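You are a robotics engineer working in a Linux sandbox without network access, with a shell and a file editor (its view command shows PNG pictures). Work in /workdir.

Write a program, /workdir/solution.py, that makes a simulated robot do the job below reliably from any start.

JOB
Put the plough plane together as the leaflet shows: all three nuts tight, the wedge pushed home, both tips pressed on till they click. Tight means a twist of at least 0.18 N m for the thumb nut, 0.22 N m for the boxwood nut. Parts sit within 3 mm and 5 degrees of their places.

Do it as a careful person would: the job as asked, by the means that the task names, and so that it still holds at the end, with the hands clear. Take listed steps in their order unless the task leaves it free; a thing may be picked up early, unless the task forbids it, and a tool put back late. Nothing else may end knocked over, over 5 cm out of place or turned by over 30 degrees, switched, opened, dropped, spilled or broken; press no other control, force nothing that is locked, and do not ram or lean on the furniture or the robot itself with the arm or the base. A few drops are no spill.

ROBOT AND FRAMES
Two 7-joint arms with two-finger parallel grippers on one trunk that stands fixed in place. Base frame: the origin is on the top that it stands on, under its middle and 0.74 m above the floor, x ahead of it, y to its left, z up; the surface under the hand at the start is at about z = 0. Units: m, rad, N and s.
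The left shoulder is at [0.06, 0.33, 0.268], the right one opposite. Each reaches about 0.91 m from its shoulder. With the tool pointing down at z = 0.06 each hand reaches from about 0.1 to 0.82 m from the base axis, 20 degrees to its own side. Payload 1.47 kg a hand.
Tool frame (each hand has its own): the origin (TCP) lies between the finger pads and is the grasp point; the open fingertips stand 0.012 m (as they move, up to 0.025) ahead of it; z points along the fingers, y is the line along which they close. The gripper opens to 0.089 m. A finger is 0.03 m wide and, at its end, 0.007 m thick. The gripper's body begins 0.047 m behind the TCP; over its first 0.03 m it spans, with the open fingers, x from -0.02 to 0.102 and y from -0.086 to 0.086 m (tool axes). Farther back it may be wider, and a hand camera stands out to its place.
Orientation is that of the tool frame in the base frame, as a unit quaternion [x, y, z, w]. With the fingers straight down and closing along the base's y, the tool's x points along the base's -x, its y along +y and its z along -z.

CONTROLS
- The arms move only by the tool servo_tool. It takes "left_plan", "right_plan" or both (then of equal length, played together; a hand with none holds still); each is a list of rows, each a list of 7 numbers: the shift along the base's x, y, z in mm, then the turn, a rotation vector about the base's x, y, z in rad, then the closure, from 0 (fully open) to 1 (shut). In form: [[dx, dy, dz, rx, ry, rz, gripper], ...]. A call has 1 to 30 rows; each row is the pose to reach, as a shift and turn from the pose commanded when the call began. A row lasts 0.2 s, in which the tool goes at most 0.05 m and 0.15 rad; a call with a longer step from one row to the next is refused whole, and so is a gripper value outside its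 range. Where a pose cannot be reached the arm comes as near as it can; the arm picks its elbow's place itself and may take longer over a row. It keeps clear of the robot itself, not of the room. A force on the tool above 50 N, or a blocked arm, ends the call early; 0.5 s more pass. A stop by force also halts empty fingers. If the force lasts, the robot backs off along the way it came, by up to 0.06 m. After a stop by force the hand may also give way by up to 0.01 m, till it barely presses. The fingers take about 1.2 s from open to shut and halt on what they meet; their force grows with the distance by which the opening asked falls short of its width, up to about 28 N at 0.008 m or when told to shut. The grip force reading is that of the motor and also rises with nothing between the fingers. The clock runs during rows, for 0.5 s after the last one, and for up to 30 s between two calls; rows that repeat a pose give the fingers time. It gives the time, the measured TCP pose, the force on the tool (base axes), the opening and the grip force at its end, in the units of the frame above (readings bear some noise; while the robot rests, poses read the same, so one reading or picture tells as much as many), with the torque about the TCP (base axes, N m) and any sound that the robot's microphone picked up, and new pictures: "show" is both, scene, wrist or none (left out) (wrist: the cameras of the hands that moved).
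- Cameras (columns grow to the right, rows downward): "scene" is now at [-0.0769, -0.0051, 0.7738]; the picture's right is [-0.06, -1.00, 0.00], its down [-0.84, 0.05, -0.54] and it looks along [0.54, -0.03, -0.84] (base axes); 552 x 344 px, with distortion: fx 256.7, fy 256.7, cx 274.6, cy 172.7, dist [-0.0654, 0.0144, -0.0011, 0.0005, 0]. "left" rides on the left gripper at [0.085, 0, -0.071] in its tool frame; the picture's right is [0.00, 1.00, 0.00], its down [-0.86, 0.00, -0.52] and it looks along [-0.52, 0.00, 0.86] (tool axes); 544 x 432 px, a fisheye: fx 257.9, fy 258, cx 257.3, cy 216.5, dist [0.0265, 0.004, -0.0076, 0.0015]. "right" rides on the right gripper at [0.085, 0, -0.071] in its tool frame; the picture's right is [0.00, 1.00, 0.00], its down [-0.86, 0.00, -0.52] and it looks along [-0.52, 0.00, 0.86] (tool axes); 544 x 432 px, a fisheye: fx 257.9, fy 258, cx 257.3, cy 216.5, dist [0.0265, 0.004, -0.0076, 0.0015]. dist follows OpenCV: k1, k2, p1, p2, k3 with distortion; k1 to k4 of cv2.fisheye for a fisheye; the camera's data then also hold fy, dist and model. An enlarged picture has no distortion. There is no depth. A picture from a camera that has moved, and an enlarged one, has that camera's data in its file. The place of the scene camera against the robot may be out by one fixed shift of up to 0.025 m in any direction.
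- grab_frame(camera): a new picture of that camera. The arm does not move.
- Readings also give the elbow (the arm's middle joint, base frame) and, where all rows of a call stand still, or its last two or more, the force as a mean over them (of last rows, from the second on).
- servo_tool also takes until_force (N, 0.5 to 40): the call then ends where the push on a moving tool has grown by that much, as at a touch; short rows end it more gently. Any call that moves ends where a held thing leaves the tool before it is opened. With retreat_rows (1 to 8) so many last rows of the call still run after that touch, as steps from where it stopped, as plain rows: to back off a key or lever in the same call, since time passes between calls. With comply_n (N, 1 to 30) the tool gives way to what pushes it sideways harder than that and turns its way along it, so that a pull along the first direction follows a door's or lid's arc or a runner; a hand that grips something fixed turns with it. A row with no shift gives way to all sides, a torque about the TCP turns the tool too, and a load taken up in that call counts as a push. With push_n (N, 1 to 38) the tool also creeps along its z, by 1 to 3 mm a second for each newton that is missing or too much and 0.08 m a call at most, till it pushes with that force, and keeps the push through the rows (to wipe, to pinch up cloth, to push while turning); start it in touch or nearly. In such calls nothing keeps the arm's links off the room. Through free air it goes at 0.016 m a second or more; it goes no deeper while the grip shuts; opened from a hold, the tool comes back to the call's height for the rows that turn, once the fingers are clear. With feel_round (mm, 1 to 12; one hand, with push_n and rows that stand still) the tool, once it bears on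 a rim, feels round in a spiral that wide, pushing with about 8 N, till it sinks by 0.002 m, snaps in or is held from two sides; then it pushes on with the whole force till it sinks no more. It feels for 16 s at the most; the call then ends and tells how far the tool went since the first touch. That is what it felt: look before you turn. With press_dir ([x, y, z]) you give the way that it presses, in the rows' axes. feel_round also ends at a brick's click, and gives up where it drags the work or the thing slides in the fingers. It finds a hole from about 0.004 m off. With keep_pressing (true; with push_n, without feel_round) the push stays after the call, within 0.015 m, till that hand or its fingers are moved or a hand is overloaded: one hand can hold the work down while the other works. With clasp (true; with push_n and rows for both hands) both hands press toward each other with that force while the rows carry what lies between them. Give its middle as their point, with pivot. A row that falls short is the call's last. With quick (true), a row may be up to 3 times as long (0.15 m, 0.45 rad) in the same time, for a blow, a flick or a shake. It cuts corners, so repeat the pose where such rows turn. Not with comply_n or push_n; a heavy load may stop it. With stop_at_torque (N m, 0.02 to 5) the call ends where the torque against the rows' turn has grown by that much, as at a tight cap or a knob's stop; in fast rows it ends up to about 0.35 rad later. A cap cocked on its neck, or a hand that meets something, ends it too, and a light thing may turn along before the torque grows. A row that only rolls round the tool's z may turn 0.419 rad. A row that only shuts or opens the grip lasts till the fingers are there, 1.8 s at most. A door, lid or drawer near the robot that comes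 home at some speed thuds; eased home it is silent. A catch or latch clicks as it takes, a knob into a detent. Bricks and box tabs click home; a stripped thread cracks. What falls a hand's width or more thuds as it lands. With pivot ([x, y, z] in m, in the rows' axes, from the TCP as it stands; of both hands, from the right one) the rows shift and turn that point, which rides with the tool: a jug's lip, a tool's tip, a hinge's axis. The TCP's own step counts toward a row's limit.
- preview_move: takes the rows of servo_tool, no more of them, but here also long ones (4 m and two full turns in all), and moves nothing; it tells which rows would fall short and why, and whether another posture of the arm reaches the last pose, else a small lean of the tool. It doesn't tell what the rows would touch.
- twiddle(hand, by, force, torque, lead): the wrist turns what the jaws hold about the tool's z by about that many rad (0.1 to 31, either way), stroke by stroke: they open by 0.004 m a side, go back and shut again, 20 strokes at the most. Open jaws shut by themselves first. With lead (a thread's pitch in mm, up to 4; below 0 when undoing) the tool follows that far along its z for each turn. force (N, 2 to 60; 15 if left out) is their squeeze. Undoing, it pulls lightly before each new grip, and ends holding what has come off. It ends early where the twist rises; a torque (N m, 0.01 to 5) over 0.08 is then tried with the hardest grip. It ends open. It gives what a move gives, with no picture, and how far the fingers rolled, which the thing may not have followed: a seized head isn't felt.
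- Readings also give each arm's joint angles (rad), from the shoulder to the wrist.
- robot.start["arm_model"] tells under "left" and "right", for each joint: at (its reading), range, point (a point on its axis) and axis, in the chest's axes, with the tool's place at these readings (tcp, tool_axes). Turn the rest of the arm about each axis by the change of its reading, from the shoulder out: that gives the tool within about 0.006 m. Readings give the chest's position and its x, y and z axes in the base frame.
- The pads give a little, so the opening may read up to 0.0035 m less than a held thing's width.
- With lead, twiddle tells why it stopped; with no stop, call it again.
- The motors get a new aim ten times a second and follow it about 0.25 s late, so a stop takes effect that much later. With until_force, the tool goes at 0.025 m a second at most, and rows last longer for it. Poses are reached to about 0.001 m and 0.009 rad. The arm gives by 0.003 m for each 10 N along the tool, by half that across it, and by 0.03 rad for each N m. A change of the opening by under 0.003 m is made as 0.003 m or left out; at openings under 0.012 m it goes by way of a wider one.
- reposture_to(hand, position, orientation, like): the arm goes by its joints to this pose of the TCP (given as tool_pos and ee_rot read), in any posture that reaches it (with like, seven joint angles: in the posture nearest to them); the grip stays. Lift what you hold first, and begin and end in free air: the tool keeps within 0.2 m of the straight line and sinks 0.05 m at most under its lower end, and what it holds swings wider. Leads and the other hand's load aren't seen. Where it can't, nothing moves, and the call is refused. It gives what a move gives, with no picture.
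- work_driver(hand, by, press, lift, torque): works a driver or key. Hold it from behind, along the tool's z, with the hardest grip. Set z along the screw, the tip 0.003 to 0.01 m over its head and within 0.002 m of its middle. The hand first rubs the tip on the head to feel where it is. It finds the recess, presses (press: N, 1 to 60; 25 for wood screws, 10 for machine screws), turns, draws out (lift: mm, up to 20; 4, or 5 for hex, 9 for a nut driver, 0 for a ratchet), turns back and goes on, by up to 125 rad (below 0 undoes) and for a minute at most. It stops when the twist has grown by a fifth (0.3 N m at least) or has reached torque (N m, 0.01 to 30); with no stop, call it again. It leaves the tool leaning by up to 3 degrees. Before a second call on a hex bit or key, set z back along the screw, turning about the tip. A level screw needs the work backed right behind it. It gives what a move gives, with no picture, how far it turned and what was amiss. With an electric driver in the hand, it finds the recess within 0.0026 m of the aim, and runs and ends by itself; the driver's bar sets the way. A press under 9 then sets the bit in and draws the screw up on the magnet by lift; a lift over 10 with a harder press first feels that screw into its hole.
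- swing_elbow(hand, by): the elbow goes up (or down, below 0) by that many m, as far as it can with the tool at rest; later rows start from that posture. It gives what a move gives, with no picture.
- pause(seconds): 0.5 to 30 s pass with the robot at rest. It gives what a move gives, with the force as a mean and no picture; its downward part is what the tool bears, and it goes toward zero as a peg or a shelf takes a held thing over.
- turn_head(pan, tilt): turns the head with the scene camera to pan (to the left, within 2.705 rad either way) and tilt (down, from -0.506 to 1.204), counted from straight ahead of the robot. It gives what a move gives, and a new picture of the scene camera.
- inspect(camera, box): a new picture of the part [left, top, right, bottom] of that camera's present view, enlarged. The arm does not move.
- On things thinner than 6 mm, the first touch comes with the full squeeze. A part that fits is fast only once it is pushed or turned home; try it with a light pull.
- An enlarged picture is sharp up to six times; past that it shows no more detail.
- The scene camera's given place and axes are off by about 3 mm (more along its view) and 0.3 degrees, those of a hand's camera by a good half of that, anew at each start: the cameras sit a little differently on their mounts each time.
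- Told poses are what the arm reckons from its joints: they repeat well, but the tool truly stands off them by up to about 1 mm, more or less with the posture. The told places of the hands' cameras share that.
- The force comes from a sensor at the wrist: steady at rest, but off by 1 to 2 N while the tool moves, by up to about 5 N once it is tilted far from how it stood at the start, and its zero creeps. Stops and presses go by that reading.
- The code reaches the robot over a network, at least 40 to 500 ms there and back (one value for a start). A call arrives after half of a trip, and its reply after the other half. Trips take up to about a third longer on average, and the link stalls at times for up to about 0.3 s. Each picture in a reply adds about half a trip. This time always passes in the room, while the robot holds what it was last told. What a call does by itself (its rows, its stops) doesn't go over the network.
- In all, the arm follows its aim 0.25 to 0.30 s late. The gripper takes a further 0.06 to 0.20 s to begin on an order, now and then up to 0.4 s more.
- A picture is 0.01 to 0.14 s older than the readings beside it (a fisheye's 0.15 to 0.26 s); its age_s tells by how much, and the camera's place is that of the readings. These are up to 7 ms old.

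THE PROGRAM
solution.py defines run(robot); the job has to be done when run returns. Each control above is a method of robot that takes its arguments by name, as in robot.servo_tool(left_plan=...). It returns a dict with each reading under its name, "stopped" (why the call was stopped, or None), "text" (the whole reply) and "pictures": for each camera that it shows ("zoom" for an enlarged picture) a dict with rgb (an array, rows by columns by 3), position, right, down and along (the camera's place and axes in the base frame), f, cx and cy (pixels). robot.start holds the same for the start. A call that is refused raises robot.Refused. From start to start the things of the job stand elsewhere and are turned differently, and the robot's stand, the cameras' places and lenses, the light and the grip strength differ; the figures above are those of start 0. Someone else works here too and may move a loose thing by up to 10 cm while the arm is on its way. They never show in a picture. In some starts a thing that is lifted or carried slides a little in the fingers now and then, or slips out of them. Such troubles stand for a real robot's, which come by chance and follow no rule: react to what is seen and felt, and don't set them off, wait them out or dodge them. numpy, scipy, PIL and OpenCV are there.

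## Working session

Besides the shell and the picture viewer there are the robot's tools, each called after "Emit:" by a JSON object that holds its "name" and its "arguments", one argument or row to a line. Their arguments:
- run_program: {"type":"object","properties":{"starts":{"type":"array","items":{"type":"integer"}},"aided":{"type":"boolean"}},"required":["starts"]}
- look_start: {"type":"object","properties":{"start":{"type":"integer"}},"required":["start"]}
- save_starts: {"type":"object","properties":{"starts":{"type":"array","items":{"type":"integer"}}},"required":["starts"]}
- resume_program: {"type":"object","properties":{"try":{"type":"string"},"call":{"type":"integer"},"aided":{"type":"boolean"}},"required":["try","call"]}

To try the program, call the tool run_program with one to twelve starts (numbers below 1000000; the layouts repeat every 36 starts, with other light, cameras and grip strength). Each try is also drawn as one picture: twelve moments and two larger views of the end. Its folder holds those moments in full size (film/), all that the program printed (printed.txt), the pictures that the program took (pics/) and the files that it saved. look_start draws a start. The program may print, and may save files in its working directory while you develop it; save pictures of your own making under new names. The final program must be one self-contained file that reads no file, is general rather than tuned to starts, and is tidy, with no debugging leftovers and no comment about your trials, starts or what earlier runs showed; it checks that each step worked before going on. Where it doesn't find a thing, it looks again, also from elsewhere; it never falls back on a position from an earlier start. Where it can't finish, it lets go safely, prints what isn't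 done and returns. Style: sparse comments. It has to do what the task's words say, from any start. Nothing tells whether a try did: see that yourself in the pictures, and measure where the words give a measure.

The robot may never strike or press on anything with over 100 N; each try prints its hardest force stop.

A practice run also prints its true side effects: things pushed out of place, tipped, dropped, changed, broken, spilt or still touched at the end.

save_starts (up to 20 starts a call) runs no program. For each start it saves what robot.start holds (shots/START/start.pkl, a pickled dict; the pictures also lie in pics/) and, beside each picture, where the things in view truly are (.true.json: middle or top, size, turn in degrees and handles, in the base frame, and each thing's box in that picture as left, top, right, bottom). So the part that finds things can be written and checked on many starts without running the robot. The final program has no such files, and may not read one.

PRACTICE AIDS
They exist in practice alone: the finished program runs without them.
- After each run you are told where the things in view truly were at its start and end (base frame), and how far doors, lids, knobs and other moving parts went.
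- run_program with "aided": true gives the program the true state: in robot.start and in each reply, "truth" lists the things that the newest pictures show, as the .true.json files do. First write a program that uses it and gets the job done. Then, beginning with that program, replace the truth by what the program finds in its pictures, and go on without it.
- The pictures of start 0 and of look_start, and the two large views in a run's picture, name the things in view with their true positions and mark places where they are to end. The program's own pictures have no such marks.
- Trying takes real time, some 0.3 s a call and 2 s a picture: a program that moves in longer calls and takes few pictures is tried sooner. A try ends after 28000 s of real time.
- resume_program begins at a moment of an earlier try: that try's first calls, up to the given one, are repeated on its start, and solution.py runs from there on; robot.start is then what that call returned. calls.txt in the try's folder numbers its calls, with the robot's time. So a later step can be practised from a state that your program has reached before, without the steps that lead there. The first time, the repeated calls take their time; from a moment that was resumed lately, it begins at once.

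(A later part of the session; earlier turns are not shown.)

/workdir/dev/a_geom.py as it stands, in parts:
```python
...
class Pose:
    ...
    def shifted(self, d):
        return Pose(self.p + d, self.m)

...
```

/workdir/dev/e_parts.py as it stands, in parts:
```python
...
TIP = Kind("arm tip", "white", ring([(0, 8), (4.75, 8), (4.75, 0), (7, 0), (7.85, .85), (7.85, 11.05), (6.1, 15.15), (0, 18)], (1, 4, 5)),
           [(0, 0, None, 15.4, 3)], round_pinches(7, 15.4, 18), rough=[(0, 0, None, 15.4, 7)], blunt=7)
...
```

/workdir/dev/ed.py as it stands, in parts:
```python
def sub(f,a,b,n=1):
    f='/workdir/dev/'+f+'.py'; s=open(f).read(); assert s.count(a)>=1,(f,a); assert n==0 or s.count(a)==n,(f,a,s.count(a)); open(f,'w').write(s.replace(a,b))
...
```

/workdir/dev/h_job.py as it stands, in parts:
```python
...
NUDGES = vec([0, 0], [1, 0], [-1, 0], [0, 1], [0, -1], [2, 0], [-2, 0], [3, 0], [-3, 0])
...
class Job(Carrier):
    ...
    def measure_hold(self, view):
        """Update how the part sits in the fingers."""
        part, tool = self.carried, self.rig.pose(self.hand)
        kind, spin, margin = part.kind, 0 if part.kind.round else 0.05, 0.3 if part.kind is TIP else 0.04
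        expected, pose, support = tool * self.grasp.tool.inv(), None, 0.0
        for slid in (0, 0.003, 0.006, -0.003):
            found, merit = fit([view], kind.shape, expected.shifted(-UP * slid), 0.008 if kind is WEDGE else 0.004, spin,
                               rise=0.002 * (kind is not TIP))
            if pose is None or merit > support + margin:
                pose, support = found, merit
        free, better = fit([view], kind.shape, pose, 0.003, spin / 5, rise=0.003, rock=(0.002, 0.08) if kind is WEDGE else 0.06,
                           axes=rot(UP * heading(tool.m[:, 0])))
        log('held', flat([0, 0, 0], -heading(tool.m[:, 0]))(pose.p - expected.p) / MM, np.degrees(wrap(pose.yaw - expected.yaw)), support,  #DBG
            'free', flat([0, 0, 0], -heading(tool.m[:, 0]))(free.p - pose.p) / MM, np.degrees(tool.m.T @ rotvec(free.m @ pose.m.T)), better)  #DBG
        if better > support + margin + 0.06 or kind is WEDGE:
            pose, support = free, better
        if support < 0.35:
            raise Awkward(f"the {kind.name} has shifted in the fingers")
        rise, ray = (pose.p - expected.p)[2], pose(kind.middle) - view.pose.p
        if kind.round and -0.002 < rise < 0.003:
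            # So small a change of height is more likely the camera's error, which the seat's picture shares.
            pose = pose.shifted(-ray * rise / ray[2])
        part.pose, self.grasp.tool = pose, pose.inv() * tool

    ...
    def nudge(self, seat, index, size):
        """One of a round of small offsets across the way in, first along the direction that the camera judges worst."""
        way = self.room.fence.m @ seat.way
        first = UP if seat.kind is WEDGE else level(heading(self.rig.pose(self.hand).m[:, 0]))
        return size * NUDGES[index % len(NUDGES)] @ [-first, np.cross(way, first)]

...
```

```bash
cd /workdir; sed -n '/def nudge/,$p' dev/h_job.py
```

```text
    def nudge(self, seat, index, size):
        """One of a round of small offsets across the way in, first along the direction that the camera judges worst."""
        way = self.room.fence.m @ seat.way
        first = UP if seat.kind is WEDGE else level(heading(self.rig.pose(self.hand).m[:, 0]))
        return size * NUDGES[index % len(NUDGES)] @ [-first, np.cross(way, first)]

    def feel_in(self, seat, goal, inside, force, size):
        """Get the part started by light touches; returns the goal as corrected by them."""
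        rig, h, way = self.rig, self.hand, self.room.fence.m @ seat.way
        for index in range(len(NUDGES)):
            aim = goal.shifted(self.nudge(seat, index, size))
            rig.move(h, aim.shifted(way * (seat.depth + 0.005)), 0.01)
            rig.move(h, aim.shifted(way * (seat.depth - inside)), 0.0006 * force, until_force=force)
            left = (rig.pose(h).p - goal.p) @ way
            log('feel', index, 'in by', (seat.depth - left) / MM)  #DBG
            if left < seat.depth - inside + 0.0015:
                return aim
            rig.shift(h, way * 0.004)
        raise Failed(f"the {seat.kind.name} does not go in")

    def leave_on(self, seat, slack=SLACK):
        seat.part = self.let_go(slack)
        seat.part.fitted = True

    def slide_on(self, seat):
        rig, h = self.rig, self.hand
        goal = self.feel_in(seat, self.bring(seat), 0.007 if seat.kind is STOP else 0.011, 5, 0.0016 if seat.kind is STOCK else 0.0012)
        lifts = np.arange(0, 0.02, 0.0005)
        spare = rig.hand_clearance(h, goal.p + lifts[:, None] * UP, np.tile(goal.m, (len(lifts), 1, 1)), self.grasp.width + SLACK)
        lift = lifts[np.argmax(spare > 0.001)]
        for twist in (0, 0, 0.05, -0.05):
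            low = goal.turned(UP * twist * (seat.kind is STOP), seat.place.p).shifted(UP * (lift - 0.002))
            rig.move(h, low, 0.005, until_force=7 if seat.kind is STOP else 18)
            log('lift', lift / MM, 'short by', (rig.reading(h).p - goal.p) / MM)  #DBG
            if (rig.reading(h).p - goal.p)[2] < lift + 0.0015:
                break
        self.leave_on(seat)
        rig.move(h, goal.shifted(UP * (seat.depth + 0.012)))

    def press(self, seat, out, opening, force):
        """Press the part down with the fingertips, which stand this far apart, and tell how far it then stands out."""
        rig, h = self.rig, self.hand
        top = seat.place.p + UP * ({STOCK: 0.030, STOP: 0.0057}.get(seat.kind, seat.kind.height) + finger_reach(opening))
        goal = Pose(top + seat.place.m @ [0, -0.002, 0] * (seat.kind is STOCK), pointing(heading(rig.pose(h).m[:, 0])))
        above = goal.shifted(UP * (max(out, seat.depth - seat.kind.height) + 0.014))
        rig.move(h, Pose(rig.pose(h).p + UP * max(0, above.p[2] - rig.pose(h).p[2]), rig.pose(h).m))
        rig.grip(h, opening)
        rig.move(h, above, 0.01)
        rig.move(h, goal.shifted(-UP * 0.001 * force), 0.004, until_force=force)
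        out = (rig.reading(h).p - goal.p)[2]
        log('pressed to', (rig.reading(h).p - goal.p) / MM)  #DBG
        rig.move(h, above.shifted(UP * 0.01))
        return out

    def tamp(self, seat):
        """Make sure that the part lies on its seat: by sight or, where that leaves a doubt, by pressing it down."""
        part = seat.part
        pose, support = self.sight(seat)
        out = (pose.p - seat.place.p)[2] if support > 0.42 else seat.depth
        for force in (15, 25):
            if out > 0.0015:
                out = self.press(seat, out, {STOCK: 0.013, STOP: 0.0095}.get(seat.kind, 0.021), force)
        part.pose = pose if support > 0.42 and abs((pose.p - seat.place.p)[2] - out) < 0.003 else seat.place.shifted(UP * out)
        if out < -0.003:
            seat.part = None
            self.lose(part, "is not on its seat")
        if out > 0.002:
            part.fitted, seat.part = False, None
            raise Failed(f"the {seat.kind.name} does not go down")

    def start_nut(self, seat):
        rig, h, thread = self.rig, self.hand, THREADS[seat.kind]
        goal = self.bring(seat)
        if seat.kind is NUT:
            goal = self.feel_in(seat, goal, 0.006, 4, 0.0012)
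        else:
            goal = goal.shifted(self.nudge(seat, seat.starts - 1, 0.0009))
            rig.move(h, goal.shifted(UP * (seat.depth + 0.004)), 0.01)
        idle = rig.force(h)[2]
        for force in (5, 7, None):
            if force:
                rig.move(h, goal, 0.0025, until_force=force)
            else:
                rig.feel_round(h)
                log('round', (rig.pose(h).p - goal.p) / MM)  #DBG
                goal = goal.shifted((rig.pose(h).p - goal.p) * [0.5, 0.5, 0])
            if (rig.pose(h).p - goal.p)[2] < thread.run + 0.0035:
                break
        else:
            raise Failed(f"the {seat.kind.name} does not get down to the thread")
        axis = goal(self.grasp.tool.inv().p)
        touch = goal.shifted(UP * ((rig.pose(h).p - goal.p)[2] - 0.001))
        log('touch at', (rig.pose(h).p - goal.p) / MM)  #DBG
        rig.row(h, touch, self.grasp.width - 0.004)
        rig.follow(h, [touch.turned(-UP * a, axis).shifted(-UP * thread.pitch * a / 2 / np.pi)
                       for a in np.linspace(0, seat.sweep, int(seat.sweep / 0.14) + 2)], stop_at_torque=1.5 * thread.snug)
        rig.shift(h, UP * 0.0055, rest=3)
        log('pull', rig.force(h)[2] - idle)  #DBG
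        if rig.force(h)[2] - idle > -1.4:
            rig.grip(h, 0)
            raise Failed(f"the {seat.kind.name} has not taken the thread")
        seat.hub = heading(goal.m[:, 0])
        rig.shift(h, -UP * 0.004)
        self.leave_on(seat, 0.0065)
        seat.part.pose = seat.place.shifted(UP * (thread.run - thread.pitch * seat.sweep / 2 / np.pi))

    def roll(self, angle, width, pace=0.41, sink=0.0, lift=0.0, end=None, **options):
        """Set the fingers to this width, then roll the upright tool; tells whether the twist stopped it."""
        rig, h = self.rig, self.hand
        rows, n = [rig.row(h, rig.pose(h), width)], int(abs(angle) / pace) + 1
        rows += [[0, 0, (lift - sink * i / n) / MM, 0, 0, angle * i / n, rig.closure[h]] for i in range(0 if lift else 1, n + 1)]
        if end is not None:
            rows.append([*map(float, (end - rig.pose(h).p) / MM), 0, 0, angle, rig.closure[h]])
        return "torque grew" in str(rig.servo(h, rows, **options)["stopped"])

    def pull_up(self, limit):
        """Turn the nut slowly in the hardest grip, kept centred on it, and tell the greatest twist that it took."""
        rig, h = self.rig, self.hand
        force, idle, greatest = rig.force(h), rig.twist(h), 0.0
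        rig.grip(h, 0)
        for _ in range(3):
            rig.shift(h, np.clip(0.0006 * (rig.force(h) - force) * [1, 1, 0], -0.002, 0.002))
            if self.roll(-0.63, 0, 0.07, stop_at_torque=max(0.05, limit - (rig.twist(h) - idle))):
                return limit
            greatest = max(greatest, rig.twist(h) - idle)
        return greatest

    def tighten(self, seat):
        """Run the nut down with quick light strokes, and pull it up."""
        rig, h, kind, thread = self.rig, self.hand, seat.kind, THREADS[seat.kind]
        _, _, width, low = kind.grips[0]
        hub, loose = seat.place.p + UP * (low + finger_reach(width)), width + 0.0065
        out, sink = (seat.part.pose.p - seat.place.p)[2], thread.pitch * seat.sweep / 2 / np.pi
        if norm(rig.pose(h).p - hub - UP * out) > 0.008:
            above = Pose(hub + UP * (out + 0.035), pointing(seat.hub))
            self.go(h, [(above, [above.turned(-UP * a) for a in np.linspace(0, seat.sweep, 4)])])
            rig.grip(h, loose)
        if rig.pose(h).tilt > 0.012 or norm(rig.pose(h).p - hub - UP * out) > 0.003:
            rig.move(h, Pose(hub + UP * out, pointing(heading(rig.pose(h).m[:, 0]))), 0.01)

        def regrip():
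            back = (seat.hub - heading(rig.pose(h).m[:, 0]) + 0.3) % (2 * np.pi) - 0.3
            self.roll(float(back), loose, lift=0.008 * (kind is THUMB), end=hub + UP * max(0.0, out))

        slips = 0
        for _ in range(9):
            while True:
                regrip()
                idle = rig.force(h)
                snug = self.roll(-float(seat.sweep), width - 0.004, sink=np.clip(out + 0.0005, 0, sink), stop_at_torque=thread.snug)
                hub[:2] += np.clip(0.0003 * (rig.force(h) - idle)[:2], -0.001, 0.001)
                out -= sink / 2 if snug else sink
                if snug or out < -0.004:
                    break
            regrip()
            limit = thread.tight if slips < 2 else thread.least
            twist = self.pull_up(limit)
            slips += twist > thread.snug
            if twist >= limit:
                break
        rig.grip(h, loose)
        rig.shift(h, UP * 0.04)
        seat.part.pose = seat.place
        if self.gap(seat) > 0.0025 or twist < limit:
            raise Failed(f"the {kind.name} is not tight on its seat")

    def enter_wedge(self, seat):
        rig, h, way = self.rig, self.hand, self.room.fence.m @ seat.way
        goal = self.feel_in(seat, self.bring(seat), 0.018, 2, 0.0014)
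        rig.move(h, goal.shifted(way * 0.014), 0.003, until_force=5)
        if (rig.pose(h).p - goal.p) @ way > 0.022:
            raise Failed("the wedge sticks")
        self.leave_on(seat, 0.006)
        rig.shift(h, UP * 0.022)

    def drive_wedge(self, seat):
        """Push the wedge's head with the side of the shut fingers till its taper binds."""
        rig, h, way = self.rig, self.hand, self.room.fence.m @ seat.way
        facing = min((heading(way), heading(-way)), key=lambda a: abs(wrap(a - heading(rig.pose(h).m[:, 0]))))
        for force in (7, 9, 13, 18):
            out = self.gap(seat) if force > 7 else (seat.part.pose.p - seat.place.p) @ way
            if out < -0.0005:
                break
            home = Pose(seat.place([0.062, 0, -0.004]) + UP * finger_reach(0), pointing(facing))
            behind = home.shifted(way * (out + 0.008))
            rig.move(h, behind.shifted(UP * max(0.024, rig.pose(h).p[2] - behind.p[2])))
            if rig.width(h) > 0.003:
                rig.grip(h, 0)
            rig.move(h, behind, 0.01)
            rig.move(h, home.shifted(-way * 0.02), 0.004, until_force=force)
            log('pushed to', (rig.reading(h).p - home.p) @ way / MM)  #DBG
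            rig.move(h, home.shifted(way * 0.008), 0.01)
            rig.move(h, home.shifted(UP * 0.062 - way * 0.025 * (level(facing) @ way > 0)))
            seat.part.pose = seat.place
        if out > 0.002:
            raise Failed("the wedge does not go home")

    def set_tip(self, seat):
        rig, h = self.rig, self.hand
        goal, rig.clicked = self.bring(seat), False
        goal = self.feel_in(seat, goal.shifted(self.nudge(seat, 1, 0.0009)), 0.007, 3, 0.0012)
        rig.move(h, goal.shifted(-UP * 0.016), 0.002, until_force=14)
        log('tip at', (rig.reading(h).p - goal.p) / MM)  #DBG
        rig.move(h, goal.shifted(-UP * 0.001))
        self.leave_on(seat)
        rig.shift(h, UP * 0.035)

    def press_tip(self, seat):
        for force in (20, 30, None):
            out = self.gap(seat)
            if self.rig.clicked:
                return
            if force:
                self.press(seat, out, 0, force)
        raise Failed("the tip has not clicked")

    # ------------------------------------------------------------ the whole

    def recover(self, seat, trouble):
        """Get the hand clear after a mishap, and find out where things are."""
        rig, h = self.rig, self.hand
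        lost = trouble.part if isinstance(trouble, Missing) else None
        if self.carried and rig.width(h) < rig.least_width[h]:
            lost, seat.place = self.let_go(), self.expected(seat)
            if lost.kind is seat.kind and seat.finish == self.tamp and norm((lost.pose.p - seat.place.p)[:2]) < 0.01:
                seat.part, lost.fitted = lost, True
                return
            self.room.forget(lost)
        elif self.carried:
            self.draw_back(seat)
            if seat.starts % 3 == 0 or isinstance(trouble, Awkward):
                self.shelve(self.carried.kind)
        if lost:
            self.search(lost.middle * [1, 1, 0], lost.kind)

    def draw_back(self, seat):
        """Take the carried part out of its seat's way in, if it is there."""
        rig, h, way = self.rig, self.hand, self.room.fence.m @ seat.way
        rig.row(h, rig.pose(h), 0)
        if seat.place is not None:
            off = rig.pose(h)(self.grasp.tool.inv().p) - seat.place.p
            if norm(np.cross(off, way)) < 0.01 and off @ way < seat.depth + 0.008:
                rig.shift(h, way * (seat.depth + 0.01 - off @ way), step=0.01)

    def fill(self, seat):
        trouble = None
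        for attempt in range(14):
            try:
                if trouble:
                    self.recover(seat, trouble)
                trouble = None
                if seat.part is None and not self.carried:
                    self.pick(seat)
                if self.carried and (self.carried.kind is not seat.kind or self.grasp.lie):
                    self.shelve(self.carried.kind)
                if self.carried:
                    seat.starts += 1
                    seat.begin(seat)
                if seat.part:
                    return seat.finish(seat)
            except Hopeless:
                raise
            except Failed as failure:
                print(f"With the {seat.kind.name}: {failure}.")
                log('FAILED', failure, where())  #DBG
                trouble, seat.tries = failure, seat.tries + 1
        raise Hopeless(f"the {seat.kind.name} could not be fitted")

    def abandon(self):
        """Lower the carried part till it rests on whatever is below, and let go of it."""
        rig, h = self.rig, self.hand
        rig.shift(h, -UP * rig.pose(h).p[2], step=0.005, until_force=4)
        self.let_go()
        rig.move(h, backed(rig.pose(h)))

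    def withdraw(self, seat):
        """Let go of everything and move both hands clear."""
        unload = (lambda: self.draw_back(seat), lambda: self.shelve(self.carried.kind), self.abandon)
        for step in (*unload, *(lambda h=h: self.park(h) for h in HANDS)):
            try:
                if self.carried or step not in unload:
                    step()
            except Failed as trouble:
                print(f"While moving clear: {trouble}.")

    def run(self):
        done = 0
        try:
            self.find_fence()
            self.search()
            for seat in self.seats:
                if checkpoint(self, self.seats.index(seat)):  #DBG
                    continue  #DBG
                self.fill(seat)
                done += 1
        except Failed as trouble:
            print(f"Stopped: {trouble}. Not done: {', '.join(seat.kind.name for seat in self.seats[done:])}.")
        if self.room.fence is not None:
            self.withdraw(self.seats[done % len(self.seats)])
        if done == len(self.seats):
            print("The plough plane is assembled.")


def run(robot):
    Job(robot).run()
```

```bash
cd /workdir; cp -r dev dev_bak8; cat > /tmp/e1.py <<'EOF'
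exec(open('dev/ed.py').read())
sub('h_job', "0.3 if part.kind is TIP else 0.04", "0.2 if part.kind is TIP else 0.04")
sub('h_job', """        for index in range(len(NUDGES)):
            aim = goal.shifted(self.nudge(seat, index, size))""", """        rim = -np.inf
        for index in range(len(NUDGES)):
            aim = goal.shifted(self.nudge(seat, index, size))""")
sub('h_job', """            if left < seat.depth - inside + 0.0015:
                return aim
""", """            if left < max(seat.depth - inside + 0.0015, rim - inside + 0.0015):
                return aim
            rim = max(rim, left)
""")
EOF
cat dev/ed.py; python3 /tmp/e1.py; sed -n '/def feel_in/,/def leave_on/p' dev/h_job.py
```

```text
def sub(f,a,b,n=1):
    f='/workdir/dev/'+f+'.py'; s=open(f).read(); assert s.count(a)>=1,(f,a); assert n==0 or s.count(a)==n,(f,a,s.count(a)); open(f,'w').write(s.replace(a,b))
def func(f,name,new):
    """replace a def (method or function) by name"""
    import re
    f='/workdir/dev/'+f+'.py'; s=open(f).read()
    m=list(re.finditer(r'^( *)def '+name+r'\(',s,re.M)); assert len(m)==1,(name,len(m)); m=m[0]; ind=len(m.group(1))
    rest=s[m.end():]; e=re.search(r'\n+(?= {0,%d}[^ \n])'%ind,rest); end=m.end()+(e.start() if e else len(rest.rstrip('\n')))
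    open(f,'w').write(s[:m.start()]+new.strip('\n')+s[end:])
    def feel_in(self, seat, goal, inside, force, size):
        """Get the part started by light touches; returns the goal as corrected by them."""
        rig, h, way = self.rig, self.hand, self.room.fence.m @ seat.way
        rim = -np.inf
        for index in range(len(NUDGES)):
            aim = goal.shifted(self.nudge(seat, index, size))
            rig.move(h, aim.shifted(way * (seat.depth + 0.005)), 0.01)
            rig.move(h, aim.shifted(way * (seat.depth - inside)), 0.0006 * force, until_force=force)
            left = (rig.pose(h).p - goal.p) @ way
            log('feel', index, 'in by', (seat.depth - left) / MM)  #DBG
            if left < max(seat.depth - inside + 0.0015, rim - inside + 0.0015):
                return aim
            rim = max(rim, left)
            rig.shift(h, way * 0.004)
        raise Failed(f"the {seat.kind.name} does not go in")

    def leave_on(self, seat, slack=SLACK):
```

```bash
cd /workdir; for k in "boxwood nut" "washer" "wedge"; do echo "=== $k"; python3 /tmp/stat.py "$k" 049 | cut -c1-220; done; grep -h FAILED runs/049_*/log.txt | cut -c1-160
```

```text
=== boxwood nut
049_start219 l(0, 0) [1.41 -0.10 1.88] -0.0 0.63 free [0.17 0.03 0.09] [0.14 0.35 -0.00] 0.63 T[2.10 -0.87 0.00] -0.0 0.8 f6.0 t10.16
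049_start219 r(0, 0) [0.95 -0.13 1.18] -0.0 0.56 free [0.53 0.08 0.42] [0.40 0.77 -0.00] 0.61 T[-0.63 -0.43 0.00] -0.0 0.68 f6.0 t10.16
049_start220 l(0, 0) [1.56 -0.12 1.29] -0.0 0.56 free [0.24 0.04 0.18] [0.20 0.42 -0.00] 0.6 T[0.58 0.43 0.00] -0.0 0.61 f6.0 t10.35
049_start220 r(0, 0) [-0.04 0.18 1.11] -0.0 0.63 free [0.28 0.00 0.20] [0.01 0.51 0.00] 0.65 T[0.01 -0.67 0.00] 0.0 0.72 f6.0 t9.97
049_start221 l(0, 0) [1.18 -0.07 0.18] -0.0 0.64 free [-0.21 0.02 -0.15] [0.03 -0.34 0.00] 0.65 T[0.09 0.34 0.00] 0.0 0.72 f6.0 t10.73
049_start221 l(0, 0) [-0.12 -0.04 0.03] -0.0 0.57 free [0.08 -0.05 0.06] [-0.29 0.14 -0.00] 0.57 T[-0.71 0.09 0.00] -0.0 0.72 f6.0 t10.73
049_start222 l(0, 0) [0.00 -0.21 0.86] -0.0 0.57 free [1.84 -0.07 1.36] [-0.59 0.72 -0.00] 0.59 T[0.62 0.03 0.00] 0.0 0.68 f6.0 t10.35
049_start222 l(0, 0) [1.03 -0.22 1.32] -0.0 0.6 free [0.21 -0.02 0.16] [-0.07 0.41 -0.00] 0.59 T[0.41 0.28 0.00] -0.0 0.73 f6.0 t10.92
049_start223 l(0, 0) [-1.06 0.11 0.26] 0.0 0.6 free [1.87 -0.07 1.45] [-0.40 0.76 0.00] 0.64 T[0.04 0.68 0.00] -0.0 0.8 f6.0 t10.54
049_start223 l(0, 0) [0.03 0.17 0.92] -0.0 0.58 free [0.06 0.07 0.05] [0.45 0.12 0.00] 0.59 T[-1.44 1.23 0.00] -0.0 0.76 f6.0 t10.73
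049_start224 r(0, 0) [1.51 0.44 1.15] -0.0 0.52 free [0.09 -0.02 0.06] [-0.12 0.20 0.00] 0.51 T[0.78 -0.76 0.00] -0.0 0.54 f6.0 t10.54
049_start224 l(0, 0) [0.78 0.12 0.77] 0.0 0.6 free [0.39 0.03 0.25] [0.07 0.64 -0.00] 0.63 T[0.22 0.58 0.00] 0.0 0.64 f6.0 t11.12
049_start225 l(0, 0) [1.19 -0.13 1.50] -0.0 0.58 free [0.35 0.02 0.25] [0.06 0.34 -0.00] 0.62 T[1.10 -0.22 0.00] 0.0 0.62 f6.0 t10.35
049_start225 l(0, 0) [1.58 -0.15 1.50] -0.0 0.61 free [0.02 -0.01 0.02] [-0.08 0.06 -0.00] 0.62 T[0.95 -0.28 0.00] -0.0 0.72 f6.0 t10.54
049_start226 l(0, 0) [0.98 0.38 0.85] 0.0 0.61 free [0.38 -0.04 0.29] [-0.41 0.84 -0.00] 0.61 T[0.07 -0.29 0.00] 0.0 0.61 f6.0 t10.73
049_start226 l(0, 0) [0.89 0.18 1.37] -0.0 0.6 free [0.07 -0.02 0.06] [-0.10 0.11 0.00] 0.58 T[-0.42 0.76 0.00] -0.0 0.73 f6.0 t10.54
049_start227 l(0, 0) [1.31 -0.66 1.11] -0.0 0.58 free [0.10 0.04 0.08] [0.22 0.21 0.00] 0.59 T[1.10 0.39 0.00] 0.0 0.72 f6.0 t10.16
049_start227 l(0, 0) [1.57 -0.63 1.20] -0.0 0.58 free [0.03 -0.02 0.02] [-0.18 0.04 -0.00] 0.58 T[1.56 1.14 0.00] -0.0 0.43 f6.0 t9.97
049_start228 l(0, 0) [-0.29 -0.33 -0.47] 0.0 0.6 free [0.11 0.00 0.09] [0.04 0.13 -0.00] 0.6 T[-0.95 2.99 0.00] 0.0 0.75 f6.0 t10.54
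049_start228 l(0, 0) [1.87 -0.41 0.74] 0.0 0.57 free [0.02 -0.05 0.01] [-0.36 0.17 -0.00] 0.57 T[-0.84 2.43 0.00] -0.0 0.73 f6.0 t10.73
049_start229 l(0, 0) [1.38 -0.31 1.74] 0.0 0.65 free [0.24 0.04 0.18] [0.23 0.53 0.00] 0.64 T[0.35 1.26 0.00] 0.0 0.73 f6.0 t9.97
049_start229 l(0, 0) [0.40 -0.39 -0.18] -0.0 0.63 free [0.12 -0.06 0.10] [-0.27 -0.07 0.00] 0.6 T[0.22 0.52 0.00] -0.0 0.79 f6.0 t10.73
049_start230 l(0, 0) [0.88 0.26 1.42] 0.0 0.62 free [0.12 -0.00 0.09] [-0.00 0.28 -0.00] 0.61 T[0.39 -0.60 0.00] -0.0 0.76 f6.0 t10.54
049_start230 l(0, 0) [0.98 0.01 0.35] 0.0 0.61 free [0.33 0.03 0.25] [0.30 0.67 0.00] 0.62 T[-0.70 -0.59 0.00] -0.0 0.77 f6.0 t11.31
=== washer
=== wedge
049_start219 l(0, 0.006) [-0.07 -0.08 0.04] 0.65 0.88 free [-0.02 -0.02 -0.03] [-0.00 -0.06 -0.04] 0.88 T[0.51 -0.80 0.00] 0.18 0.8 f18.0
049_start220 r(0, 0.006) [-0.14 0.68 -1.10] 0.41 0.88 free [0.09 0.00 0.28] [0.01 0.44 0.02] 0.9 T[-1.08 -0.45 -0.00] 0.02 0.72 f4.77 f18.0
049_start221 l(0.3, 0) [-0.11 0.34 0.03] 0.81 0.86 free [0.00 0.02 -1.60] [-0.03 -4.05 0.08] 0.89 T[0.31 -1.61 0.00] 0.0 0.74 f18.0
049_start222 l(0, 0.006) [0.61 1.06 0.88] 2.31 0.86 free [-0.13 0.08 -1.80] [0.00 -3.75 -0.07] 0.88 T[-0.03 0.03 0.00] -0.48 0.79 f18.0
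049_start223 l(0, 0) [0.04 0.14 -0.11] -0.22 0.88 free [0.07 -0.01 0.20] [-0.00 0.29 -0.02] 0.87 T[-0.08 0.77 0.00] 0.55 0.82 f18.0
049_start224 r(0, 0.006) [0.17 0.11 0.24] -0.55 0.8 free [-0.04 -0.02 0.18] [-0.00 0.56 -0.05] 0.79 T[-0.15 -1.74 0.00] 0.84 0.8 f18.0
049_start225 l(0, 0.006) [-0.04 -0.14 -0.13] 0.16 0.84 free [0.05 0.01 0.22] [0.00 0.38 0.02] 0.85 T[-0.49 -0.18 0.00] 0.01 0.84 f18.0
049_start226 l(0, 0.006) [1.10 0.23 0.66] 0.05 0.8 free [0.01 -0.00 0.07] [-0.00 0.12 0.00] 0.8 T[0.14 0.71 0.00] 0.22 0.85 f18.0
049_start227 l(0, 0.006) [0.22 -0.55 -0.21] 1.61 0.9 free [0.06 -0.00 0.18] [-0.00 0.33 0.01] 0.93 T[0.40 -1.00 0.00] 0.21 0.83 f18.0
049_start228 r(0, -0.006) [-1.06 0.01 -0.89] 0.07 0.82 free [0.06 0.00 0.05] [-0.00 0.08 -0.01] 0.81 T[0.34 -1.30 0.00] 0.21 0.56 f18.0
049_start229 l(0, 0) [-0.48 0.12 0.52] 0.64 0.88 free [0.03 -0.00 0.10] [0.00 0.14 0.01] 0.88 T[-0.46 -0.26 0.00] -0.15 0.82 f18.0
049_start230 l(0, 0.006) [0.06 0.03 0.11] -0.15 0.85 free [-0.13 -0.01 0.36] [-0.00 0.94 -0.02] 0.85 T[-0.62 -0.48 0.00] 0.21 0.85 f4.39 f4.77 f18.0
FAILED the spacer collar is not where it was ['pick:1866', 'take:1687', 'close_look:1632', 'lose:1620']
FAILED the spacer collar was not caught by the fingers ['pick:1866', 'take:1700', 'lose:1620']
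FAILED the part slipped out of the fingers ['slide_on:2011', 'bring:1928', 'go:1510', 'travel:1057', 'follow:871', 'servo:848', 'check_hold:863']
FAILED the boxwood nut was not caught by the fingers ['pick:1866', 'take:1700', 'lose:1620']
FAILED the boxwood nut is not where it was ['pick:1866', 'take:1687', 'close_look:1632', 'lose:1620']
FAILED the part slipped out of the fingers ['start_nut:2057', 'bring:1928', 'go:1510', 'travel:1057', 'follow:871', 'servo:848', 'check_hold:863']
FAILED the wedge was not caught by the fingers ['pick:1870', 'take:1700', 'lose:1620']
FAILED the wedge is not where it was ['pick:1866', 'take:1687', 'close_look:1632', 'lose:1620']
FAILED the arm tip does not go in ['set_tip:2185', 'feel_in:2003']
FAILED the arm tip does not go in ['set_tip:2185', 'feel_in:2003']
FAILED the arm tip does not go in ['set_tip:2185', 'feel_in:2003']
FAILED the part slipped out of the fingers ['slide_on:2011', 'bring:1928', 'go:1510', 'travel:1057', 'follow:871', 'servo:848', 'check_hold:863']
FAILED the wedge was not caught by the fingers ['pick:1870', 'take:1700', 'lose:1620']
FAILED the spacer collar was not caught by the fingers ['pick:1866', 'take:1700', 'lose:1620']
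```

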